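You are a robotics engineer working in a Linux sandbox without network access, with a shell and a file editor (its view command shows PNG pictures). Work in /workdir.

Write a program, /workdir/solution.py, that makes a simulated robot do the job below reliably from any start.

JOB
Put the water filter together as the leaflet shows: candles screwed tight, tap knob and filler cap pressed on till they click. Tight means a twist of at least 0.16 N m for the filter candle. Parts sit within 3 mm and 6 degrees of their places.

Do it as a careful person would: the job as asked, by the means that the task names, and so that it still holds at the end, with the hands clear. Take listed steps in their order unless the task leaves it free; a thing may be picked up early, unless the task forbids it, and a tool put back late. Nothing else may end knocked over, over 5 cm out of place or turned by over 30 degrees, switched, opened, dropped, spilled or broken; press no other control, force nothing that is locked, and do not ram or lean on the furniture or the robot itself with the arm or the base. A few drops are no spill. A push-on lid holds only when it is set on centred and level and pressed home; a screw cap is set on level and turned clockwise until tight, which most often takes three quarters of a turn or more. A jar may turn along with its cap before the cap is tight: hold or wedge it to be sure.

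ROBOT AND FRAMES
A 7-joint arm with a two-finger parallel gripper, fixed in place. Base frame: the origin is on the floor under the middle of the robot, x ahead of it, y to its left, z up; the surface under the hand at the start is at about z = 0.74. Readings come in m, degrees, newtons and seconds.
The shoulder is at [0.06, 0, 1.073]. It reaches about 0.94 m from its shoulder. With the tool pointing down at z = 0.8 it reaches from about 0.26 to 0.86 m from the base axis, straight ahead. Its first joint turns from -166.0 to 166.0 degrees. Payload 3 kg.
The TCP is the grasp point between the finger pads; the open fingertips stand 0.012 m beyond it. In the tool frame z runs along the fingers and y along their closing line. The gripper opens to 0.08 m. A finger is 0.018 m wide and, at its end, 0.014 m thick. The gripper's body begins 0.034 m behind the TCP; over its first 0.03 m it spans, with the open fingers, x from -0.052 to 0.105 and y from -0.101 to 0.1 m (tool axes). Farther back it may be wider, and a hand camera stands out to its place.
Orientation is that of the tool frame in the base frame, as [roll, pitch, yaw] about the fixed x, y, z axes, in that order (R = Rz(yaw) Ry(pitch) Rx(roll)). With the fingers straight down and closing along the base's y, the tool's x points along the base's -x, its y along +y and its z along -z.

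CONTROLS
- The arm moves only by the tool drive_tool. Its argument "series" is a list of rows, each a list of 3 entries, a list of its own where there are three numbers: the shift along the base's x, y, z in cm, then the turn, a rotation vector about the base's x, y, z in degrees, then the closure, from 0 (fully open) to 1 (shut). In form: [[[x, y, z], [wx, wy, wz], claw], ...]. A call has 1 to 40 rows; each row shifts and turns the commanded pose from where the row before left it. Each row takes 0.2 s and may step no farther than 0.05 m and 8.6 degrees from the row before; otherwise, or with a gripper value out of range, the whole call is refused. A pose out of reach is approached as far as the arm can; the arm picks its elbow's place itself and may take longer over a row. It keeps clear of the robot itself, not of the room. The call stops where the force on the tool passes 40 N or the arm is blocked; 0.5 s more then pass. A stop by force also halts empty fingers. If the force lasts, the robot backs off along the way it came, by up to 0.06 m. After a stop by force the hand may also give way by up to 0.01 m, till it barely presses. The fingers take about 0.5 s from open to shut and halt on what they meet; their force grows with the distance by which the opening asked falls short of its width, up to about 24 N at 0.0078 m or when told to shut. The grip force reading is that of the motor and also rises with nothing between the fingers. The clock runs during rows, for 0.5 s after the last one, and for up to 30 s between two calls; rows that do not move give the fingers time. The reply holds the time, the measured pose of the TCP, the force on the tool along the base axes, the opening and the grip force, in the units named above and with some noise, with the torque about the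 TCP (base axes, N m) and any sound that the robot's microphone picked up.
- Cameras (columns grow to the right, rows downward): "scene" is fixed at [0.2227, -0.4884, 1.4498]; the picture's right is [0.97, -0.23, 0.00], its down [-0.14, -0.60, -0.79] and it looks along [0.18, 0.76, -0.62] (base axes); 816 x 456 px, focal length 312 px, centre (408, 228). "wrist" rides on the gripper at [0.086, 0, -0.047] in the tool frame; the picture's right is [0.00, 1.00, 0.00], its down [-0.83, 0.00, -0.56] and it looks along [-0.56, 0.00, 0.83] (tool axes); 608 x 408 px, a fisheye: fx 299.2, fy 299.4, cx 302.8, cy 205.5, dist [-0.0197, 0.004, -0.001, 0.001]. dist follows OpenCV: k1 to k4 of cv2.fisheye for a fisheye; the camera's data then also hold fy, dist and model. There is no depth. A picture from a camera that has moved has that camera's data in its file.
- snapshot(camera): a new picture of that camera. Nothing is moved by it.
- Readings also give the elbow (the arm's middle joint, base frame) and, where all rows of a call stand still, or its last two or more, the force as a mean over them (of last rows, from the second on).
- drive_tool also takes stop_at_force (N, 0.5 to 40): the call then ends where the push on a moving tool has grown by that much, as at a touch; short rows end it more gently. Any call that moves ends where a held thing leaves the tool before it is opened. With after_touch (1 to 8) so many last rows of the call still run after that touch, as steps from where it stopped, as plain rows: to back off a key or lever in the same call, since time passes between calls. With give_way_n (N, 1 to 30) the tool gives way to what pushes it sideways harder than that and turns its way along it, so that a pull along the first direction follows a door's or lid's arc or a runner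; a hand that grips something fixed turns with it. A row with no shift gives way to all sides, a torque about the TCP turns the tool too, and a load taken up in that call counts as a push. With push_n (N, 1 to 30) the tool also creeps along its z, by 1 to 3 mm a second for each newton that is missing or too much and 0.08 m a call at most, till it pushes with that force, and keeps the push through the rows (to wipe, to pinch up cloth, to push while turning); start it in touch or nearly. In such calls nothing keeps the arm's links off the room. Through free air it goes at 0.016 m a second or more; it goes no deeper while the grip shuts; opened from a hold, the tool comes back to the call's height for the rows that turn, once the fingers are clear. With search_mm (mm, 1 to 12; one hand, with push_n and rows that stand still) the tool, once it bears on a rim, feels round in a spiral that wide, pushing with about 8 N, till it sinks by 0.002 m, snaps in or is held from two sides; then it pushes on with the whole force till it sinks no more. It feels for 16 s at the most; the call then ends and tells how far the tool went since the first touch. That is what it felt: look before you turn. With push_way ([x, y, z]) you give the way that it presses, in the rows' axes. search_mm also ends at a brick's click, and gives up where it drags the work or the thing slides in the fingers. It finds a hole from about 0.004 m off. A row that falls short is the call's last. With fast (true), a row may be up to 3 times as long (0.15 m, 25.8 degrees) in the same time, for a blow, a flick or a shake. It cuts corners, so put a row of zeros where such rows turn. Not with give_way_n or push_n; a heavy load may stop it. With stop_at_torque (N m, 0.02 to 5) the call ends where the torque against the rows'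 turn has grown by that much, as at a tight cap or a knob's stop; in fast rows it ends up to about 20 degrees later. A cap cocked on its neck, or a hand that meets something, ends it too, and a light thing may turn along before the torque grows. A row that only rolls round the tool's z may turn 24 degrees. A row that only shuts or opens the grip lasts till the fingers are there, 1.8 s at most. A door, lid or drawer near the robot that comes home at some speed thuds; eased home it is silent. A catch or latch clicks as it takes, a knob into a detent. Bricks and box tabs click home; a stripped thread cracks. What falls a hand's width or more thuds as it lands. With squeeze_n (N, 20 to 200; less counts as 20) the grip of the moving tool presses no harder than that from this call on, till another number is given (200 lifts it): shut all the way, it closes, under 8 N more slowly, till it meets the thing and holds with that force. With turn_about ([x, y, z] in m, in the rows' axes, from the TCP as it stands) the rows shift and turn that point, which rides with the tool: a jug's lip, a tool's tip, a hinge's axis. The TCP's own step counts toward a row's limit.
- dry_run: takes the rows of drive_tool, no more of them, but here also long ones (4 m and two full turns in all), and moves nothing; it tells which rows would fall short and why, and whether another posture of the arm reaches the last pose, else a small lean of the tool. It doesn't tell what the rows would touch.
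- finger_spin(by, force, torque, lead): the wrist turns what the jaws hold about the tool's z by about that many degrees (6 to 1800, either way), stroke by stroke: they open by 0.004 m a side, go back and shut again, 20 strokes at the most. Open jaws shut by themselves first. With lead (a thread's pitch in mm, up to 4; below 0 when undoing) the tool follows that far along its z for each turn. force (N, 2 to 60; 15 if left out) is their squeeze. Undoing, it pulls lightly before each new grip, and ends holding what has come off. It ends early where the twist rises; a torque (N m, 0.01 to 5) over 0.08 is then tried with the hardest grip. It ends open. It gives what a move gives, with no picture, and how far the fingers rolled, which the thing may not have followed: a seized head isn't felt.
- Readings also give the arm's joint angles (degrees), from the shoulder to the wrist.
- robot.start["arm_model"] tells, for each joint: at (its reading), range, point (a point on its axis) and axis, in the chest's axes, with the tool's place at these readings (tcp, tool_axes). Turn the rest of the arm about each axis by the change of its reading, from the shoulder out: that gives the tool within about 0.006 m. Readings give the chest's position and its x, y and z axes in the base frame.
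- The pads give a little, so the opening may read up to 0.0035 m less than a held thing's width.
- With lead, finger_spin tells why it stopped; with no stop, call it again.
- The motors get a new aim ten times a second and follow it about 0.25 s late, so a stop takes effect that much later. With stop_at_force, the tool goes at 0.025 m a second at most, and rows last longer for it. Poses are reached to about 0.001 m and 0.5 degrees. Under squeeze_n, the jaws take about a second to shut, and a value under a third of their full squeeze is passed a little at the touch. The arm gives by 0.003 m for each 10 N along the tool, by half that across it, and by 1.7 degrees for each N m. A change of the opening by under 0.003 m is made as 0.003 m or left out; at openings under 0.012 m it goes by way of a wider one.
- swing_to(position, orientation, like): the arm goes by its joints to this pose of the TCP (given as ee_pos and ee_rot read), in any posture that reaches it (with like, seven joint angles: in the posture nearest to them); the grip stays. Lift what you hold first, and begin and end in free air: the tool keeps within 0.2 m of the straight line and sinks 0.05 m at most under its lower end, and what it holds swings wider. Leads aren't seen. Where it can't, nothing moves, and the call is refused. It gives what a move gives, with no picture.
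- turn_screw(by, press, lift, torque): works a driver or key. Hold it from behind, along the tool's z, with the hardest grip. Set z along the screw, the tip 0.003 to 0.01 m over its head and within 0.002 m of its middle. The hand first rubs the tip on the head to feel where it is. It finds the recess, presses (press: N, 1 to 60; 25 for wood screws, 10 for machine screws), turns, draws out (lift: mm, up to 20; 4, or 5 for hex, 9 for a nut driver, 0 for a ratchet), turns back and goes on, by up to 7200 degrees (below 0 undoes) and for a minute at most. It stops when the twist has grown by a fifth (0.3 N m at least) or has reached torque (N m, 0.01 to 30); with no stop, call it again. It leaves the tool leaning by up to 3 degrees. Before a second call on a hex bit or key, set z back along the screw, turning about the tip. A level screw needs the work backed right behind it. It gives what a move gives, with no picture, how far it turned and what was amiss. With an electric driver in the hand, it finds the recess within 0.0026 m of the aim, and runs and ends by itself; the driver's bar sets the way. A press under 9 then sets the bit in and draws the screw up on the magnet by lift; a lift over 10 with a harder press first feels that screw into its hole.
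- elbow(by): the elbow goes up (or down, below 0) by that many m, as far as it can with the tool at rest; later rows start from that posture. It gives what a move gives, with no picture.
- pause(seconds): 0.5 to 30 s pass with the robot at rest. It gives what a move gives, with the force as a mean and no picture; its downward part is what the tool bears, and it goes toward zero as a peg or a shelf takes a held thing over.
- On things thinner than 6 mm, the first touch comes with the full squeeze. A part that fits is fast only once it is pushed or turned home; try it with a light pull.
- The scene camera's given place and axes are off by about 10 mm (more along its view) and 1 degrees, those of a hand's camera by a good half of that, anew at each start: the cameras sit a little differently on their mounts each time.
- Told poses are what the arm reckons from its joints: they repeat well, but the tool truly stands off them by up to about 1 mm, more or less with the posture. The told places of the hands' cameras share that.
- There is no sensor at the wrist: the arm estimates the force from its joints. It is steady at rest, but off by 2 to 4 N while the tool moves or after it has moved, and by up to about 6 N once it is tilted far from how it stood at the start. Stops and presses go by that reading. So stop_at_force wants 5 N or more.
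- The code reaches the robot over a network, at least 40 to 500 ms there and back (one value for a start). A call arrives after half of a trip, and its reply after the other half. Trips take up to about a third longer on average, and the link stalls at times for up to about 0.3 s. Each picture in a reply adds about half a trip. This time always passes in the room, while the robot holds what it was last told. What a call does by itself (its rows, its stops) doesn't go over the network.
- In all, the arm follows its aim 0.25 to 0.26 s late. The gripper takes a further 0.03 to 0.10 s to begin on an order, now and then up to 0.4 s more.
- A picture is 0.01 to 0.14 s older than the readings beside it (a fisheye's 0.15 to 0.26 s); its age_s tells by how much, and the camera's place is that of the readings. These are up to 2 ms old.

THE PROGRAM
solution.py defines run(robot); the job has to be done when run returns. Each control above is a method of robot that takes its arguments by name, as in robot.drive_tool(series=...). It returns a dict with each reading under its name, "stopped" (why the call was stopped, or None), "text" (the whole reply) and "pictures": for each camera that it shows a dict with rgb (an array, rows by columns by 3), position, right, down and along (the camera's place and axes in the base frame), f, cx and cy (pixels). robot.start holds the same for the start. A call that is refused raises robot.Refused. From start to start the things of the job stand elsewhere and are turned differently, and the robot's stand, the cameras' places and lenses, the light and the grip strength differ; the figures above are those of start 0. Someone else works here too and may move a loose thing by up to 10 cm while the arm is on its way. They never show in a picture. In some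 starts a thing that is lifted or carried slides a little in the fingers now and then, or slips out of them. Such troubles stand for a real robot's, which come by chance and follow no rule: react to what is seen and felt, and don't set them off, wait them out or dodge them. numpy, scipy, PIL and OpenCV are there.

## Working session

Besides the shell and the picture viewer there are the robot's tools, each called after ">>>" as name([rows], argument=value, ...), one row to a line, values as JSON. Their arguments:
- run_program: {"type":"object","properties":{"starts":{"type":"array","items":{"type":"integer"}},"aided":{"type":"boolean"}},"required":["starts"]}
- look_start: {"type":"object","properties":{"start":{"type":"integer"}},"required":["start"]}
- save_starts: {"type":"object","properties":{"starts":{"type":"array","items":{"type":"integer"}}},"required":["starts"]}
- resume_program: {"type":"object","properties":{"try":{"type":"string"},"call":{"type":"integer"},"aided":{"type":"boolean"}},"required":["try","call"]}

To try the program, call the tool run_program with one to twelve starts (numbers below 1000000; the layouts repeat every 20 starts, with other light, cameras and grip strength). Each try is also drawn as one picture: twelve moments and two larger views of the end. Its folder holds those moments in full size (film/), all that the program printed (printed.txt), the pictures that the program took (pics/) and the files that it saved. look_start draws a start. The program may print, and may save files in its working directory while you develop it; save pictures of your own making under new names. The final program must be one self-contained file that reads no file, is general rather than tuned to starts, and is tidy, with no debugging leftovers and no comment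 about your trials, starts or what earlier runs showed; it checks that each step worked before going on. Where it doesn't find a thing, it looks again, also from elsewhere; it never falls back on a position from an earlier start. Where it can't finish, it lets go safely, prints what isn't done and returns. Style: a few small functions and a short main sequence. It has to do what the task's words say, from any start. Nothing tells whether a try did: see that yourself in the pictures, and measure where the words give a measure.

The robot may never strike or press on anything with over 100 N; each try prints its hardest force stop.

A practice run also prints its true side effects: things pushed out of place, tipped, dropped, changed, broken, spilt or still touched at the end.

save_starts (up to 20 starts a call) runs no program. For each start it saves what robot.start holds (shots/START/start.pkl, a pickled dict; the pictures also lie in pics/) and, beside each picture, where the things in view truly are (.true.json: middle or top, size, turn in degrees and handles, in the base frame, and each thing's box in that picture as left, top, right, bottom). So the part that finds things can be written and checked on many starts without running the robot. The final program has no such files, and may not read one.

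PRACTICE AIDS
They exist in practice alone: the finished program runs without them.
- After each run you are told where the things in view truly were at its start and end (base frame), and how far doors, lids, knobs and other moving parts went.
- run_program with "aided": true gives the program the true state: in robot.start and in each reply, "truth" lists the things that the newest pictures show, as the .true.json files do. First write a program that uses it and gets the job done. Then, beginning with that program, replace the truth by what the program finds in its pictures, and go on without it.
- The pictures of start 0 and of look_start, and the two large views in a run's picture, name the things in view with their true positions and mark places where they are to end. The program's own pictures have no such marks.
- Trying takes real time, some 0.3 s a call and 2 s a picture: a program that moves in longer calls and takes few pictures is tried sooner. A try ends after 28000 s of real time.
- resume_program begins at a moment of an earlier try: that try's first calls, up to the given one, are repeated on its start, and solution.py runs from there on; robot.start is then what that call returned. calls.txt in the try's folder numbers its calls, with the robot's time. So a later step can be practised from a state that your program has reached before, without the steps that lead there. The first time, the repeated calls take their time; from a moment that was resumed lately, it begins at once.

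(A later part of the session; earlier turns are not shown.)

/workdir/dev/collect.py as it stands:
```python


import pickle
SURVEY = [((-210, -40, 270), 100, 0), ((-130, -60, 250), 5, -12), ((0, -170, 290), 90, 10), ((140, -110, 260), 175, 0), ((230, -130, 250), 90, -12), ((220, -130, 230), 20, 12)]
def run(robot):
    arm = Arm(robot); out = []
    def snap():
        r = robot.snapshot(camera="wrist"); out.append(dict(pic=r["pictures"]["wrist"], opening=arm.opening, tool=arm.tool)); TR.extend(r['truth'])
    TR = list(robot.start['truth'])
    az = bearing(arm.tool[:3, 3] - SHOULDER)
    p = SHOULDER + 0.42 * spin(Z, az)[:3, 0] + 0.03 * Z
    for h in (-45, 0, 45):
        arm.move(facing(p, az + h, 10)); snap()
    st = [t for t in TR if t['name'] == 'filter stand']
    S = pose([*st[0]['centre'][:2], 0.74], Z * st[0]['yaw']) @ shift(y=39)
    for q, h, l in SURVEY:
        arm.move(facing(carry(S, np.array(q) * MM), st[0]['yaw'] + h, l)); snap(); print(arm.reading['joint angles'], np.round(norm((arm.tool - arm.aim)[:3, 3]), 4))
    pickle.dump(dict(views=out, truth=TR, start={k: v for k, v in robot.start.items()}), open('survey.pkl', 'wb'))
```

View /workdir/pics/m.png

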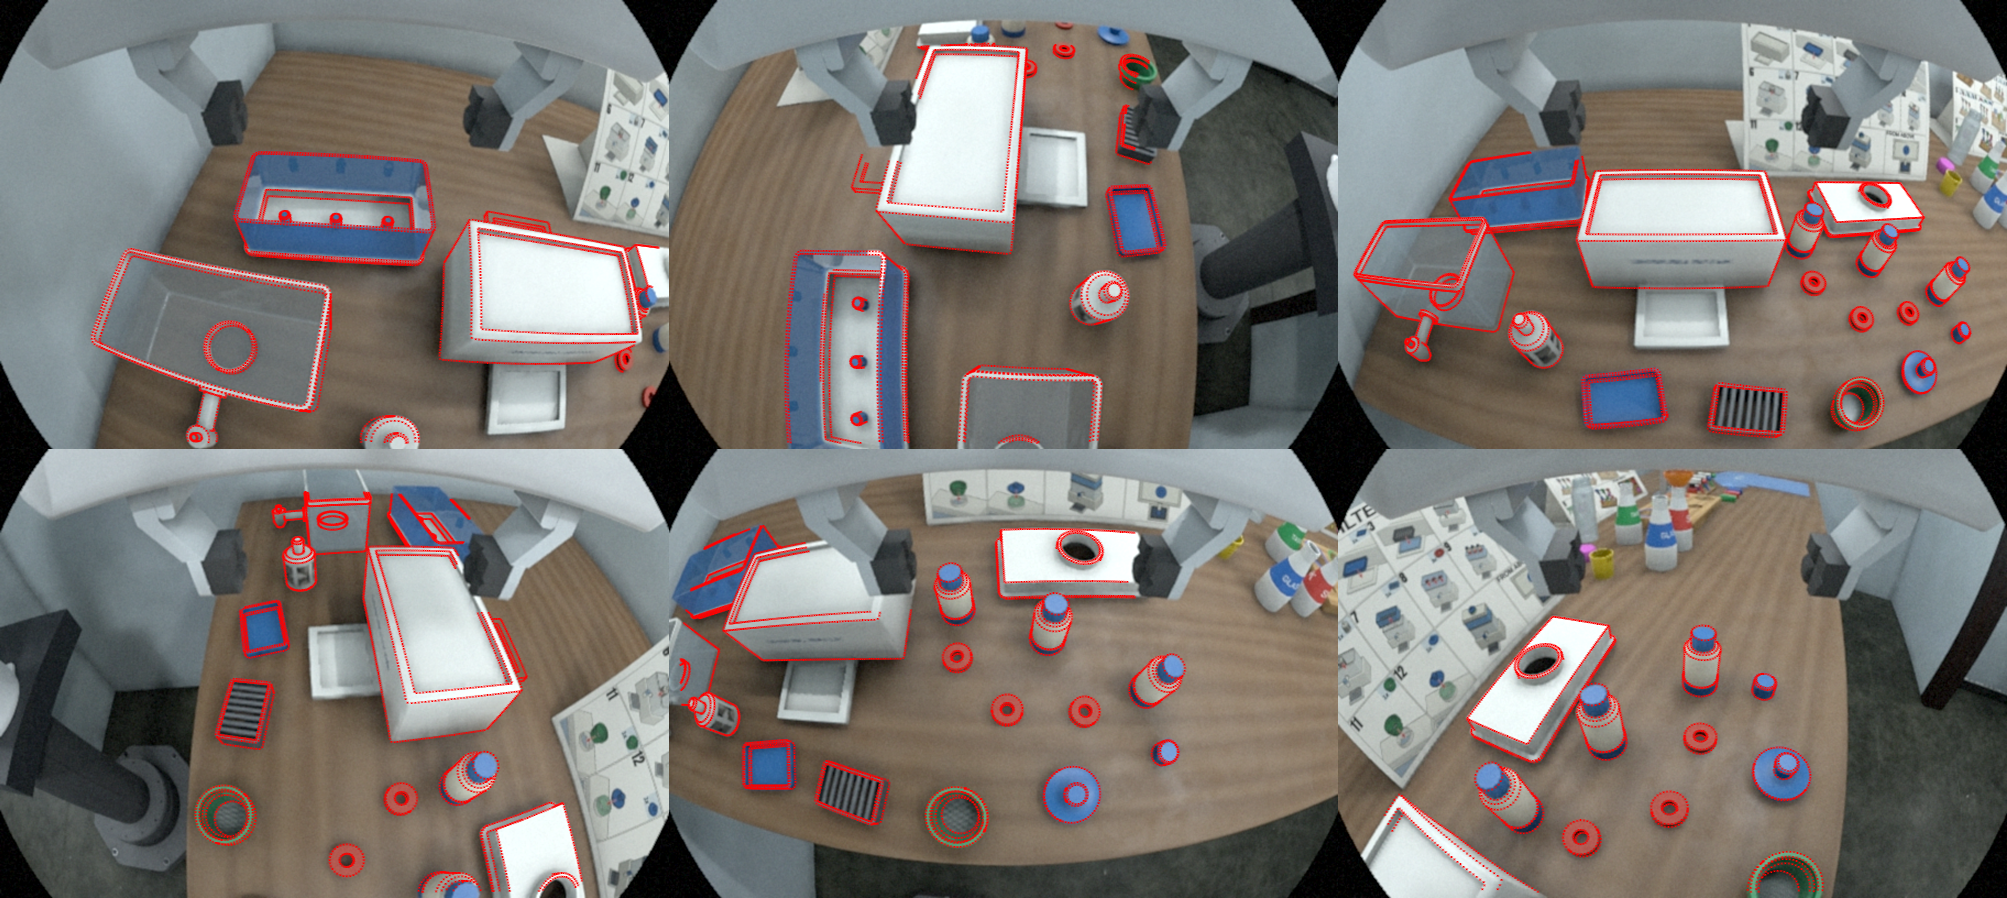

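```bash
cd /workdir; sed -i 's/; print(arm.reading\[.joint angles.\].*$//' dev/collect.py; cat src/a_shapes.py src/c_arm.py dev/collect.py > solution.py; tail -4 solution.py
```

```text
    S = pose([*st[0]['centre'][:2], 0.74], Z * st[0]['yaw']) @ shift(y=39)
    for q, h, l in SURVEY:
        arm.move(facing(carry(S, np.array(q) * MM), st[0]['yaw'] + h, l)); snap()
    pickle.dump(dict(views=out, truth=TR, start={k: v for k, v in robot.start.items()}), open('survey.pkl', 'wb'))
```

>>> run_program(starts=[101,102,107,108,111,114,116,119], aided=true)

```text
start 101: the program ran to its end; ended at 34 s after 18 calls; force stops 0; side effects: none; picture: runs/007_start101/film.png
truly, at the start (base frame, m): drip dish middle [0.325, 0.451, 0.747], turned -48.0 degrees; drip grid middle [0.442, 0.384, 0.749], turned -32.0 degrees; clear lower tank middle [0.202, 0.695, 0.79], turned -60.0 degrees; mineral cartridge middle [0.269, 0.528, 0.778], turned -43.0 degrees; blue upper tank middle [0.34, 0.826, 0.778], turned -60.0 degrees; red sealing washer middle [0.533, 0.342, 0.744], turned -39.0 degrees; red sealing washer middle [0.627, 0.328, 0.744], turned -36.0 degrees; red sealing washer middle [0.663, 0.272, 0.744], turned -69.0 degrees; filter cover middle [0.794, 0.438, 0.762], turned -57.0 degrees; green filler sieve middle [0.484, 0.292, 0.755], turned -41.0 degrees; blue tap knob middle [0.65, 0.166, 0.749], turned -58.0 degrees; filter candle middle [0.605, 0.388, 0.777], turned -50.0 degrees; filter candle middle [0.695, 0.358, 0.777], turned -25.0 degrees; filter candle middle [0.767, 0.303, 0.777], turned -69.0 degrees; blue filler cap middle [0.552, 0.246, 0.754], turned -45.0 degrees; filter stand middle [0.488, 0.545, 0.785], turned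 -45.0 degrees
truly, at the end (base frame, m): drip dish middle [0.325, 0.451, 0.747], turned -48.0 degrees; drip grid middle [0.442, 0.384, 0.749], turned -32.0 degrees; clear lower tank middle [0.202, 0.695, 0.79], turned -60.0 degrees; mineral cartridge middle [0.269, 0.528, 0.778], turned -43.0 degrees; blue upper tank middle [0.34, 0.826, 0.778], turned -60.0 degrees; red sealing washer middle [0.533, 0.342, 0.744], turned -39.0 degrees; red sealing washer middle [0.627, 0.328, 0.744], turned -36.0 degrees; red sealing washer middle [0.663, 0.272, 0.744], turned -69.0 degrees; filter cover middle [0.794, 0.438, 0.762], turned -57.0 degrees; green filler sieve middle [0.484, 0.292, 0.755], turned -41.0 degrees; blue tap knob middle [0.65, 0.166, 0.749], turned -58.0 degrees; filter candle middle [0.605, 0.388, 0.777], turned -50.0 degrees; filter candle middle [0.695, 0.358, 0.777], turned -25.0 degrees; filter candle middle [0.767, 0.303, 0.777], turned -69.0 degrees; blue filler cap middle [0.552, 0.246, 0.754], turned -45.0 degrees; filter stand middle [0.488, 0.545, 0.785], turned -45.0 degrees

start 102: the program ran to its end; ended at 33 s after 18 calls; force stops 0; side effects: none; picture: runs/007_start102/film.png
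truly, at the start (base frame, m): drip dish middle [0.315, 0.495, 0.747], turned -12.0 degrees; drip grid middle [0.423, 0.366, 0.749], turned -45.0 degrees; clear lower tank middle [0.206, 0.706, 0.79], turned -46.0 degrees; mineral cartridge middle [0.348, 0.616, 0.778], turned -38.0 degrees; blue upper tank middle [0.391, 0.839, 0.778], turned -19.0 degrees; red sealing washer middle [0.52, 0.37, 0.744], turned -42.0 degrees; red sealing washer middle [0.595, 0.301, 0.744], turned -45.0 degrees; red sealing washer middle [0.685, 0.241, 0.744], turned -41.0 degrees; filter cover middle [0.723, 0.43, 0.762], turned -54.0 degrees; green filler sieve middle [0.494, 0.283, 0.755], turned -60.0 degrees; blue tap knob middle [0.601, 0.152, 0.749], turned -46.0 degrees; filter candle middle [0.604, 0.373, 0.777], turned -56.0 degrees; filter candle middle [0.662, 0.324, 0.777], turned -48.0 degrees; filter candle middle [0.731, 0.274, 0.777], turned -54.0 degrees; blue filler cap middle [0.577, 0.232, 0.754], turned -39.0 degrees; filter stand middle [0.488, 0.544, 0.785], turned -45.0 degrees
truly, at the end (base frame, m): drip dish middle [0.315, 0.495, 0.747], turned -12.0 degrees; drip grid middle [0.423, 0.366, 0.749], turned -45.0 degrees; clear lower tank middle [0.206, 0.706, 0.79], turned -46.0 degrees; mineral cartridge middle [0.348, 0.616, 0.778], turned -38.0 degrees; red sealing washer middle [0.52, 0.37, 0.744], turned -42.0 degrees; red sealing washer middle [0.595, 0.301, 0.744], turned -45.0 degrees; red sealing washer middle [0.685, 0.241, 0.744], turned -41.0 degrees; filter cover middle [0.723, 0.43, 0.762], turned -54.0 degrees; green filler sieve middle [0.494, 0.283, 0.755], turned -60.0 degrees; blue tap knob middle [0.601, 0.152, 0.749], turned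 -46.0 degrees; filter candle middle [0.604, 0.373, 0.777], turned -56.0 degrees; filter candle middle [0.662, 0.324, 0.777], turned -48.0 degrees; filter candle middle [0.731, 0.274, 0.777], turned -54.0 degrees; blue filler cap middle [0.577, 0.232, 0.754], turned -39.0 degrees; filter stand middle [0.488, 0.544, 0.785], turned -45.0 degrees; water filter leaflet middle [0.859, 0.604, 0.873], turned -35.0 degrees

start 107: the program crashed; ended at 8 s after 6 calls; force stops 0; side effects: none; picture: runs/007_start107/film.png
truly, at the start (base frame, m): drip dish middle [0.348, 0.464, 0.747], turned -57.0 degrees; drip grid middle [0.444, 0.388, 0.749], turned -37.0 degrees; clear lower tank middle [0.188, 0.668, 0.79], turned -53.0 degrees; mineral cartridge middle [0.252, 0.525, 0.778], turned -61.0 degrees; blue upper tank middle [0.39, 0.817, 0.778], turned -39.0 degrees; red sealing washer middle [0.55, 0.354, 0.744], turned -21.0 degrees; red sealing washer middle [0.595, 0.301, 0.744], turned -45.0 degrees; red sealing washer middle [0.678, 0.267, 0.744], turned -48.0 degrees; filter cover middle [0.71, 0.431, 0.762], turned -42.0 degrees; green filler sieve middle [0.474, 0.298, 0.755], turned -48.0 degrees; blue tap knob middle [0.646, 0.144, 0.749], turned -12.0 degrees; filter candle middle [0.586, 0.404, 0.777], turned -32.0 degrees; filter candle middle [0.655, 0.329, 0.777], turned -29.0 degrees; filter candle middle [0.766, 0.275, 0.777], turned -46.0 degrees; blue filler cap middle [0.57, 0.235, 0.754], turned -49.0 degrees
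truly, at the end (base frame, m): drip dish middle [0.348, 0.464, 0.747], turned -57.0 degrees; drip grid middle [0.444, 0.388, 0.749], turned -37.0 degrees; clear lower tank middle [0.188, 0.668, 0.79], turned -53.0 degrees; mineral cartridge middle [0.252, 0.525, 0.778], turned -61.0 degrees; blue upper tank middle [0.39, 0.817, 0.778], turned -39.0 degrees; red sealing washer middle [0.55, 0.354, 0.744], turned -21.0 degrees; red sealing washer middle [0.595, 0.301, 0.744], turned -45.0 degrees; red sealing washer middle [0.678, 0.267, 0.744], turned -48.0 degrees; filter cover middle [0.71, 0.431, 0.762], turned -42.0 degrees; green filler sieve middle [0.474, 0.298, 0.755], turned -48.0 degrees; blue tap knob middle [0.646, 0.144, 0.749], turned -12.0 degrees; filter candle middle [0.586, 0.404, 0.777], turned -32.0 degrees; filter candle middle [0.655, 0.329, 0.777], turned -29.0 degrees; filter candle middle [0.766, 0.275, 0.777], turned -46.0 degrees; blue filler cap middle [0.57, 0.235, 0.754], turned -49.0 degrees
Traceback (most recent call last):
  File "solution.py", line 306, in run
    S = pose([*st[0]['centre'][:2], 0.74], Z * st[0]['yaw']) @ shift(y=39)
               ~~^^^
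IndexError: list index out of range

start 108: the program crashed; ended at 10 s after 6 calls; force stops 0; side effects: none; picture: runs/007_start108/film.png
truly, at the start (base frame, m): drip dish middle [0.291, 0.5, 0.747], turned -42.0 degrees; drip grid middle [0.373, 0.419, 0.749], turned -33.0 degrees; clear lower tank middle [0.206, 0.681, 0.79], turned -39.0 degrees; mineral cartridge middle [0.317, 0.59, 0.778], turned -63.0 degrees; blue upper tank middle [0.4, 0.793, 0.778], turned -71.0 degrees; red sealing washer middle [0.546, 0.33, 0.744], turned -49.0 degrees; red sealing washer middle [0.507, 0.271, 0.744], turned -13.0 degrees; red sealing washer middle [0.617, 0.317, 0.744], turned -21.0 degrees; filter cover middle [0.762, 0.395, 0.762], turned -36.0 degrees; green filler sieve middle [0.441, 0.336, 0.755], turned -58.0 degrees; blue tap knob middle [0.625, 0.193, 0.749], turned -42.0 degrees; filter candle middle [0.573, 0.416, 0.777], turned -43.0 degrees; filter candle middle [0.618, 0.46, 0.777], turned -61.0 degrees; filter candle middle [0.701, 0.299, 0.777], turned -61.0 degrees; blue filler cap middle [0.557, 0.226, 0.754], turned -46.0 degrees
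truly, at the end (base frame, m): drip dish middle [0.291, 0.5, 0.747], turned -42.0 degrees; drip grid middle [0.373, 0.419, 0.749], turned -33.0 degrees; clear lower tank middle [0.206, 0.681, 0.79], turned -39.0 degrees; mineral cartridge middle [0.317, 0.59, 0.778], turned -63.0 degrees; blue upper tank middle [0.4, 0.793, 0.778], turned -71.0 degrees; red sealing washer middle [0.546, 0.33, 0.744], turned -49.0 degrees; red sealing washer middle [0.507, 0.271, 0.744], turned -13.0 degrees; red sealing washer middle [0.617, 0.317, 0.744], turned -21.0 degrees; filter cover middle [0.762, 0.395, 0.762], turned -36.0 degrees; green filler sieve middle [0.441, 0.336, 0.755], turned -58.0 degrees; blue tap knob middle [0.625, 0.193, 0.749], turned -42.0 degrees; filter candle middle [0.573, 0.416, 0.777], turned -43.0 degrees; filter candle middle [0.618, 0.46, 0.777], turned -61.0 degrees; filter candle middle [0.701, 0.299, 0.777], turned -61.0 degrees; blue filler cap middle [0.557, 0.226, 0.754], turned -46.0 degrees
Traceback (most recent call last):
  File "solution.py", line 306, in run
    S = pose([*st[0]['centre'][:2], 0.74], Z * st[0]['yaw']) @ shift(y=39)
               ~~^^^
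IndexError: list index out of range

start 111: the program ran to its end; ended at 34 s after 18 calls; force stops 0; side effects: none; picture: runs/007_start111/film.png
truly, at the start (base frame, m): drip dish middle [0.337, 0.47, 0.747], turned -40.0 degrees; drip grid middle [0.429, 0.405, 0.749], turned -46.0 degrees; clear lower tank middle [0.183, 0.679, 0.79], turned -40.0 degrees; mineral cartridge middle [0.275, 0.548, 0.778], turned -33.0 degrees; blue upper tank middle [0.418, 0.823, 0.778], turned -21.0 degrees; red sealing washer middle [0.532, 0.343, 0.744], turned -32.0 degrees; red sealing washer middle [0.579, 0.319, 0.744], turned -46.0 degrees; red sealing washer middle [0.739, 0.267, 0.744], turned -36.0 degrees; filter cover middle [0.782, 0.397, 0.762], turned -37.0 degrees; green filler sieve middle [0.464, 0.32, 0.755], turned -48.0 degrees; blue tap knob middle [0.661, 0.196, 0.749], turned -72.0 degrees; filter candle middle [0.593, 0.384, 0.777], turned -54.0 degrees; filter candle middle [0.669, 0.507, 0.777], turned -18.0 degrees; filter candle middle [0.687, 0.306, 0.777], turned -77.0 degrees; blue filler cap middle [0.545, 0.243, 0.754], turned -75.0 degrees; filter stand middle [0.488, 0.545, 0.785], turned -45.0 degrees
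truly, at the end (base frame, m): drip dish middle [0.337, 0.47, 0.747], turned -40.0 degrees; drip grid middle [0.429, 0.405, 0.749], turned -46.0 degrees; clear lower tank middle [0.183, 0.679, 0.79], turned -40.0 degrees; mineral cartridge middle [0.275, 0.548, 0.778], turned -33.0 degrees; blue upper tank middle [0.418, 0.823, 0.778], turned -21.0 degrees; red sealing washer middle [0.532, 0.343, 0.744], turned -32.0 degrees; red sealing washer middle [0.579, 0.319, 0.744], turned -46.0 degrees; red sealing washer middle [0.739, 0.267, 0.744], turned -36.0 degrees; filter cover middle [0.782, 0.397, 0.762], turned -37.0 degrees; green filler sieve middle [0.464, 0.32, 0.755], turned -48.0 degrees; blue tap knob middle [0.661, 0.196, 0.749], turned -72.0 degrees; filter candle middle [0.593, 0.384, 0.777], turned -54.0 degrees; filter candle middle [0.669, 0.507, 0.777], turned -18.0 degrees; filter candle middle [0.687, 0.306, 0.777], turned -77.0 degrees; blue filler cap middle [0.545, 0.243, 0.754], turned -75.0 degrees; filter stand middle [0.488, 0.545, 0.785], turned -45.0 degrees

start 114: the program crashed; ended at 8 s after 6 calls; force stops 0; side effects: none; picture: runs/007_start114/film.png
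truly, at the start (base frame, m): drip dish middle [0.328, 0.478, 0.747], turned -40.0 degrees; drip grid middle [0.402, 0.394, 0.749], turned -60.0 degrees; clear lower tank middle [0.193, 0.695, 0.79], turned -54.0 degrees; mineral cartridge middle [0.267, 0.534, 0.778], turned -55.0 degrees; blue upper tank middle [0.372, 0.813, 0.778], turned -65.0 degrees; red sealing washer middle [0.519, 0.37, 0.744], turned -40.0 degrees; red sealing washer middle [0.582, 0.394, 0.744], turned -44.0 degrees; red sealing washer middle [0.667, 0.232, 0.744], turned -46.0 degrees; filter cover middle [0.774, 0.377, 0.762], turned -52.0 degrees; green filler sieve middle [0.483, 0.304, 0.755], turned -43.0 degrees; blue tap knob middle [0.722, 0.198, 0.749], turned -52.0 degrees; filter candle middle [0.62, 0.455, 0.777], turned -28.0 degrees; filter candle middle [0.644, 0.351, 0.777], turned -35.0 degrees; filter candle middle [0.71, 0.29, 0.777], turned -41.0 degrees; blue filler cap middle [0.552, 0.248, 0.754], turned -34.0 degrees
truly, at the end (base frame, m): drip dish middle [0.328, 0.478, 0.747], turned -40.0 degrees; drip grid middle [0.402, 0.394, 0.749], turned -60.0 degrees; clear lower tank middle [0.193, 0.695, 0.79], turned -54.0 degrees; mineral cartridge middle [0.267, 0.534, 0.778], turned -55.0 degrees; blue upper tank middle [0.372, 0.813, 0.778], turned -65.0 degrees; red sealing washer middle [0.519, 0.37, 0.744], turned -40.0 degrees; red sealing washer middle [0.582, 0.394, 0.744], turned -44.0 degrees; red sealing washer middle [0.667, 0.232, 0.744], turned -46.0 degrees; filter cover middle [0.774, 0.377, 0.762], turned -52.0 degrees; green filler sieve middle [0.483, 0.304, 0.755], turned -43.0 degrees; blue tap knob middle [0.722, 0.198, 0.749], turned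 -52.0 degrees; filter candle middle [0.62, 0.455, 0.777], turned -28.0 degrees; filter candle middle [0.644, 0.351, 0.777], turned -35.0 degrees; filter candle middle [0.71, 0.29, 0.777], turned -41.0 degrees; blue filler cap middle [0.552, 0.248, 0.754], turned -34.0 degrees
Traceback (most recent call last):
  File "solution.py", line 306, in run
    S = pose([*st[0]['centre'][:2], 0.74], Z * st[0]['yaw']) @ shift(y=39)
               ~~^^^
IndexError: list index out of range

start 116: the program crashed; ended at 10 s after 6 calls; force stops 0; side effects: none; picture: runs/007_start116/film.png
truly, at the start (base frame, m): drip dish middle [0.34, 0.463, 0.747], turned -51.0 degrees; drip grid middle [0.437, 0.373, 0.749], turned -52.0 degrees; clear lower tank middle [0.205, 0.704, 0.79], turned -44.0 degrees; mineral cartridge middle [0.255, 0.558, 0.778], turned -47.0 degrees; blue upper tank middle [0.339, 0.842, 0.778], turned -19.0 degrees; red sealing washer middle [0.534, 0.359, 0.744], turned -42.0 degrees; red sealing washer middle [0.617, 0.459, 0.744], turned -7.0 degrees; red sealing washer middle [0.683, 0.232, 0.744], turned -23.0 degrees; filter cover middle [0.772, 0.387, 0.762], turned -36.0 degrees; green filler sieve middle [0.492, 0.308, 0.755], turned -45.0 degrees; blue tap knob middle [0.741, 0.185, 0.749], turned -57.0 degrees; filter candle middle [0.594, 0.38, 0.777], turned -50.0 degrees; filter candle middle [0.66, 0.346, 0.777], turned -15.0 degrees; filter candle middle [0.741, 0.269, 0.777], turned -29.0 degrees; blue filler cap middle [0.556, 0.232, 0.754], turned -41.0 degrees
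truly, at the end (base frame, m): drip dish middle [0.34, 0.463, 0.747], turned -51.0 degrees; drip grid middle [0.437, 0.373, 0.749], turned -52.0 degrees; clear lower tank middle [0.205, 0.704, 0.79], turned -44.0 degrees; mineral cartridge middle [0.255, 0.558, 0.778], turned -47.0 degrees; blue upper tank middle [0.339, 0.842, 0.778], turned -19.0 degrees; red sealing washer middle [0.534, 0.359, 0.744], turned -42.0 degrees; red sealing washer middle [0.683, 0.232, 0.744], turned -23.0 degrees; filter cover middle [0.772, 0.387, 0.762], turned -36.0 degrees; green filler sieve middle [0.492, 0.308, 0.755], turned -45.0 degrees; blue tap knob middle [0.741, 0.185, 0.749], turned -57.0 degrees; filter candle middle [0.594, 0.38, 0.777], turned -50.0 degrees; filter candle middle [0.66, 0.346, 0.777], turned -15.0 degrees; filter candle middle [0.741, 0.269, 0.777], turned -29.0 degrees; blue filler cap middle [0.556, 0.232, 0.754], turned -41.0 degrees
Traceback (most recent call last):
  File "solution.py", line 306, in run
    S = pose([*st[0]['centre'][:2], 0.74], Z * st[0]['yaw']) @ shift(y=39)
               ~~^^^
IndexError: list index out of range

start 119: the program crashed; ended at 9 s after 6 calls; force stops 0; side effects: none; picture: runs/007_start119/film.png
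truly, at the start (base frame, m): drip dish middle [0.326, 0.436, 0.747], turned -44.0 degrees; drip grid middle [0.411, 0.376, 0.749], turned -52.0 degrees; clear lower tank middle [0.19, 0.67, 0.79], turned -56.0 degrees; mineral cartridge middle [0.263, 0.529, 0.778], turned -62.0 degrees; blue upper tank middle [0.361, 0.836, 0.778], turned -23.0 degrees; red sealing washer middle [0.533, 0.371, 0.744], turned -52.0 degrees; red sealing washer middle [0.678, 0.296, 0.744], turned -33.0 degrees; red sealing washer middle [0.599, 0.316, 0.744], turned -45.0 degrees; filter cover middle [0.748, 0.537, 0.762], turned -39.0 degrees; green filler sieve middle [0.479, 0.299, 0.755], turned -52.0 degrees; blue tap knob middle [0.716, 0.258, 0.749], turned -12.0 degrees; filter candle middle [0.624, 0.398, 0.777], turned -45.0 degrees; filter candle middle [0.73, 0.383, 0.777], turned -8.0 degrees; filter candle middle [0.769, 0.298, 0.777], turned -46.0 degrees; blue filler cap middle [0.548, 0.25, 0.754], turned -34.0 degrees
truly, at the end (base frame, m): drip dish middle [0.326, 0.436, 0.747], turned -44.0 degrees; drip grid middle [0.411, 0.376, 0.749], turned -52.0 degrees; clear lower tank middle [0.19, 0.67, 0.79], turned -56.0 degrees; mineral cartridge middle [0.263, 0.529, 0.778], turned -62.0 degrees; blue upper tank middle [0.361, 0.836, 0.778], turned -23.0 degrees; red sealing washer middle [0.533, 0.371, 0.744], turned -52.0 degrees; red sealing washer middle [0.678, 0.296, 0.744], turned -33.0 degrees; red sealing washer middle [0.599, 0.316, 0.744], turned -45.0 degrees; filter cover middle [0.748, 0.537, 0.762], turned -39.0 degrees; green filler sieve middle [0.479, 0.299, 0.755], turned -52.0 degrees; blue tap knob middle [0.716, 0.258, 0.749], turned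 -12.0 degrees; filter candle middle [0.624, 0.398, 0.777], turned -45.0 degrees; filter candle middle [0.73, 0.383, 0.777], turned -8.0 degrees; filter candle middle [0.769, 0.298, 0.777], turned -46.0 degrees; blue filler cap middle [0.548, 0.25, 0.754], turned -34.0 degrees
Traceback (most recent call last):
  File "solution.py", line 306, in run
    S = pose([*st[0]['centre'][:2], 0.74], Z * st[0]['yaw']) @ shift(y=39)
               ~~^^^
IndexError: list index out of range
```

```bash
cd /workdir; ls; ls src dev runs; cat src/a_shapes.py
```

```text
dev
lay.py
pics
runs
shots
solution.py
src
start0
tri.py
dev:
base.py
calib0.py
collect.py
geo.py
lib.py
m1.py
m2.py
meas.py
show.py
t_survey.py

runs:
002_start1
003_start0
004_start4
005_start5
006_start9
007_start101
007_start102
007_start107
007_start108
007_start111
007_start114
007_start116
007_start119

src:
a_shapes.py
b_sight.py
c_arm.py
"""Assembles the water filter in the leaflet's order, guided by the wrist camera and by touch."""
import itertools

import cv2
import numpy as np
from numpy.linalg import inv, norm
from scipy.spatial.transform import Rotation

MM = 0.001
X, Y, Z = np.eye(3)


class Trouble(Exception):
    """A step that can't be finished."""


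# ---------------------------------------------------------------- frames

def pose(place=(0, 0, 0), turn=(0, 0, 0)):
    """A 4x4 frame from a place and a rotation vector in degrees."""
    frame = np.eye(4)
    frame[:3, :3] = Rotation.from_rotvec(np.array(turn, float), degrees=True).as_matrix()
    frame[:3, 3] = place
    return frame


def shift(x=0, y=0, z=0):
    """A shift given in mm."""
    return pose(np.array([x, y, z]) * MM)


def spin(axis, degrees):
    return pose(turn=axis * degrees)


def nudged(frame, move=(0, 0, 0), turn=(0, 0, 0)):
    """The frame shifted, and turned about its own origin, along the base's axes."""
    result = pose(turn=turn) @ frame
    result[:3, 3] = frame[:3, 3] + move
    return result


def carry(frame, points):
    return points @ frame[:3, :3].T + frame[:3, 3]


def unit(vectors):
    return vectors / (norm(vectors, axis=-1, keepdims=True) + 1e-12)


def turn_between(a, b):
    return Rotation.from_matrix(b[:3, :3] @ a[:3, :3].T).as_rotvec(degrees=True)


def bearing(vector):
    return np.degrees(np.arctan2(vector[1], vector[0]))


def tilt(frame):
    return np.degrees(np.arccos(np.clip(frame[2, 2], -1, 1)))


def ramp(value, low, high):
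    return np.clip((value - low) / (high - low), 0, 1)


# ---------------------------------------------------------------- shapes of the parts

def beyond(points, core):
    """Signed distance of points from a box of half sizes `core`."""
    d = np.abs(points) - core
    return norm(np.maximum(d, 0), axis=-1) + np.minimum(d.max(-1), 0)


class Shell:
    """A profile of (r, z) corners in mm, swept round a rectangle of half sizes `core`."""
    CELL = 0.25 * MM

    def __init__(self, profile, core=(0, 0), frame=np.eye(4), clear=False):
        self.profile, self.core = np.array(profile) * MM, np.array(core) * MM
        self.frame, self.clear = frame, clear
        self.origin = self.profile.min(0) - MM
        cells = np.int32((self.profile - self.origin) / self.CELL)
        self.section = cv2.fillPoly(np.zeros(cells.max(0)[::-1] + 5, np.uint8), [cells], 1)
        wide = self.core + self.profile[:, 0].max()
        self.box = np.array([[*-wide, self.profile[:, 1].min()], [*wide, self.profile[:, 1].max()]])
        self.edges = self.sample_edges()

    def outline(self, r):
        """Points round the outline at offset r, and their outward directions."""
        points, outs = [], []
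        arc = max(round(r * np.pi / 2 / (3 * MM)), 0 if self.core.any() else 5)
        for k, sign in enumerate(([1, 1], [-1, 1], [-1, -1], [1, -1])):
            corner = (self.core + min(r, 0)) * sign
            angles = (k + (np.arange(arc) + 0.5) / max(arc, 1)) * np.pi / 2
            count = round(2 * abs(corner[k % 2]) / (3 * MM))
            along = np.outer((np.arange(count) + 0.5) / max(count, 1), -2 * corner * np.eye(2)[k % 2])
            out = np.r_[np.c_[np.cos(angles), np.sin(angles)], np.tile(sign * np.eye(2)[1 - k % 2], (count, 1))]
            points.append(corner + np.r_[np.zeros((arc, 2)), along] + max(r, 0) * out)
            outs.append(out)
        return np.vstack(points), np.vstack(outs)

    def sample_edges(self):
        """For each sample of a crease or possible contour: point, tangent and both face normals."""
        def lifted(out, rz):
            return np.c_[out * rz[0], np.full(len(out), rz[1])]
        ends = np.roll(self.profile, -1, 0)
        steps = unit(ends - self.profile)
        normals = np.c_[steps[:, 1], -steps[:, 0]]
        rows = []
        for k, (start, end) in enumerate(zip(self.profile, ends)):
            if start[0] > 0.2 * MM - self.core.min():
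                points, out = self.outline(start[0])
                rows.append([lifted(points, (1, start[1])), lifted(out[:, ::-1] * [-1, 1], (1, 0)),
                             lifted(out, normals[k - 1]), lifted(out, normals[k])])
            count = round(abs(end[1] - start[1]) / (3 * MM))
            if normals[k, 0] > 0.5 and min(start[0], end[0]) >= 0:
                angles = np.radians(np.arange(5, 360, 10))
                out, left, right = (np.c_[np.cos(angles + d), np.sin(angles + d)] for d in np.radians([0, -5, 5]))
                for share in (np.arange(count) + 0.5) / max(count, 1):
                    rows.append([lifted(out, start + share * (end - start)) + lifted(self.core * np.sign(out), (1, 0)),
                                 lifted(out, steps[k]), lifted(left, normals[k]), lifted(right, normals[k])])
        edges = np.concatenate([np.stack(row, 1) for row in rows]) @ self.frame[:3, :3].T
        edges[:, 0] += self.frame[:3, 3]
        return edges

    def hides(self, points, eye):
        """Which of the points (in the part's frame) this shell hides from the eye."""
        points, eye = carry(inv(self.frame), points), carry(inv(self.frame), eye)
        rays, enter, leave = crossing(self.box, points, eye)
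        hidden = leave > enter
        if hidden.any():
            enter, leave = enter[hidden, None], leave[hidden, None]
            depth = enter + (leave - enter) * np.linspace(0, 1, int((leave - enter).max() / (1.5 * MM)) + 3)
            path = points[hidden, None] + rays[hidden, None] * depth[..., None]
            cells = (np.stack([beyond(path[..., :2], self.core), path[..., 2]], -1) - self.origin) / self.CELL
            cells = np.clip(cells.astype(int), 0, np.array(self.section.shape[::-1]) - 1)
            hidden[hidden] = self.section[cells[..., 1], cells[..., 0]].any(1)
        return hidden


def crossing(box, points, eye):
    """The rays from the points to the eye, and where along them they enter and leave the box."""
    rays = unit(eye - points) + 1e-9
    depths = (box[:, None] - points) / rays
    return rays, np.maximum(depths.min(0).max(1), 0.5 * MM), np.minimum(depths.max(0).min(1), norm(eye - points, axis=1))


class Kind:
    """A sort of part: its shells, and the face (z, inner r, outer r, colour) by which it's first noticed."""

    def __init__(self, name, face, shells, period=0):
        self.name, self.shells, self.period = name, shells, period
        self.face, self.colour = np.array(face[:3]) * MM, face[3]
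        self.edges = np.concatenate([shell.edges for shell in shells])
        self.cloud = np.unique(np.round(self.edges[:, 0] / (2 * MM)), axis=0) * 2 * MM
        self.height = self.edges[:, 0, 2].max()


def ring(inner, outer, low, high):
    return [(inner, low), (outer, low), (outer, high), (inner, high)]


TANK = (90, 40)
STUDS = (-60, 0, 60)
STAND = Kind("stand", (91, -6, 3, "white"), [
    Shell([(-55, 4), (2.8, 4), (2.8, 90.7), (-6.1, 90.7), (-6.1, 83.5), (-55, 83.5)], (105, 55)),
    Shell([(-36, 4), (2.9, 4), (2.9, 12.8), (-6.3, 12.8), (-6.3, 7), (-36, 7)], (47, 35.3), shift(y=-97.2))], 360)
DISH = Kind("drip dish", (14, -10, 6.4, "blue"), [
    Shell([(-21.4, 0), (4, 0), (6.4, 3), (6.4, 14), (4, 14), (4, 4), (2, 2), (-21.4, 2)], (33.4, 21.4))], 180)
GRID = Kind("drip grid", (19, -10, 4.6, "grey"), [
    Shell([(-19.5, 0), (4.6, 0), (4.6, 19), (1.6, 19), (1.6, 18.9), (-19.5, 18.9)], (31.5, 19.5))], 180)
LOWER = Kind("lower tank", (100, 5, 8, "white"), [
    Shell(ring(4.8, 8.2, 92, 100), TANK),
    Shell([(-40, 0), (7.2, 0), (8, 92), (-40, 92)], TANK, clear=True),
    Shell(ring(24.9, 27, 3, 13)),
    Shell([(0, 5), (6.3, 5), (11, 16), (11, 38), (3.9, 38), (3.9, 46), (3.2, 47.5), (0, 47.5)], frame=shift(y=-97)),
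    Shell([(0, 0), (12.8, 0), (12.8, 4.3), (8, 4.3), (8, 40), (0, 40)], frame=shift(0, -48, 25) @ spin(X, 90))], 360)
UPPER = Kind("upper tank", (76, 5, 8, "blue"), [
    Shell(ring(5.1, 8.1, 16.2, 76), TANK),
    Shell([(-40, 0), (4.2, 0), (4.2, 12), (10.7, 12), (10.7, 16.2), (1.4, 16.2), (1.4, 3), (-40, 3)], TANK),
    *(Shell([(0, 3), (6, 3), (6, 21.5), (4.8, 23.5), (0, 23.5)], frame=shift(x)) for x in STUDS)], 180)
COVER = Kind("cover", (32, -12, 0, "white"), [
    Shell([(-43.8, 11), (0, 11), (0, 32), (-43.8, 32)], (93.8, 43.8)),
    Shell([(0, 0), (4, 0), (4, 8), (10.3, 8), (10.3, 11), (0, 11)], TANK),
    Shell(ring(24.4, 28, 32, 44.2))], 180)
CARTRIDGE = Kind("mineral cartridge", (52, 10, 22, "white"), [
    Shell([(0, 0), (20.5, 0), (22, 2), (22, 52), (18, 56), (7, 56), (8, 74), (6, 77), (0, 77)])])
CANDLE = Kind("filter candle", (74, 0, 12, "blue"), [
    Shell([(0, 0), (19.6, 0), (19.6, 14), (19, 14), (19, 54), (16, 58), (12.3, 58), (12.3, 74), (0, 74)])])
WASHER = Kind("sealing washer", (8, 6.6, 15.6, "red"), [Shell(ring(6.6, 15.6, 0, 8))])
KNOB = Kind("tap knob", (18, 0, 12, "blue"), [Shell([(0, 0), (12.6, 0), (12.6, 16.3), (11, 18), (0, 18)])])
SIEVE = Kind("filler sieve", (31, 24, 28, "green"), [
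    Shell([(0, 0), (20.4, 0), (23.7, 20.2), (28, 20.2), (28, 31.1), (24, 31.1), (24, 23.2), (20.4, 23.2), (18.2, 3.5), (0, 3.5)])])
CAP = Kind("filler cap", (10, 15, 28, "blue"), [
    Shell([(0, 0), (22, 0), (23.7, 8), (28, 8), (28, 10.2), (9, 13.2), (11, 27.1), (9, 29.2), (0, 29.2)])])
PARTS = [UPPER, LOWER, COVER, DISH, SIEVE, CAP, GRID, CARTRIDGE, *[CANDLE] * 3, *[WASHER] * 3, KNOB]


def hand_boxes(opening):
    """The hand as boxes (lowest and highest corner) in the tool frame: four for the fingers, then the body."""
    w = opening / MM / 2
    boxes = [[(-10.5, w, -10), (10.5, w + 15.5, 12)], [(-10.5, -w - 15.5, -10), (10.5, -w, 12)],
             [(-10.5, w + 3, -40), (10.5, w + 26.5, -10)], [(-10.5, -w - 26.5, -40), (10.5, -w - 3, -10)],
             [(-21, -101, -50), (21, 101, -34)], [(-31, -104, -130), (31, 104, -48)],
             [(-52, -19, -90), (-31, 19, -47)], [(74, -15, -90), (108, 15, -48)],
             [(31, -8, -110), (80, 8, -68)], [(-50, -50, -280), (50, 50, -105)]]
    return np.array(boxes) * MM


class Thing:
    """One part and where it's believed to be."""

    def __init__(self, kind, frame):
        self.kind, self.frame, self.fitted = kind, frame, False

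    @property
    def place(self):
        return self.frame[:3, 3]

    def cloud(self):
        return carry(self.frame, self.kind.cloud)
```

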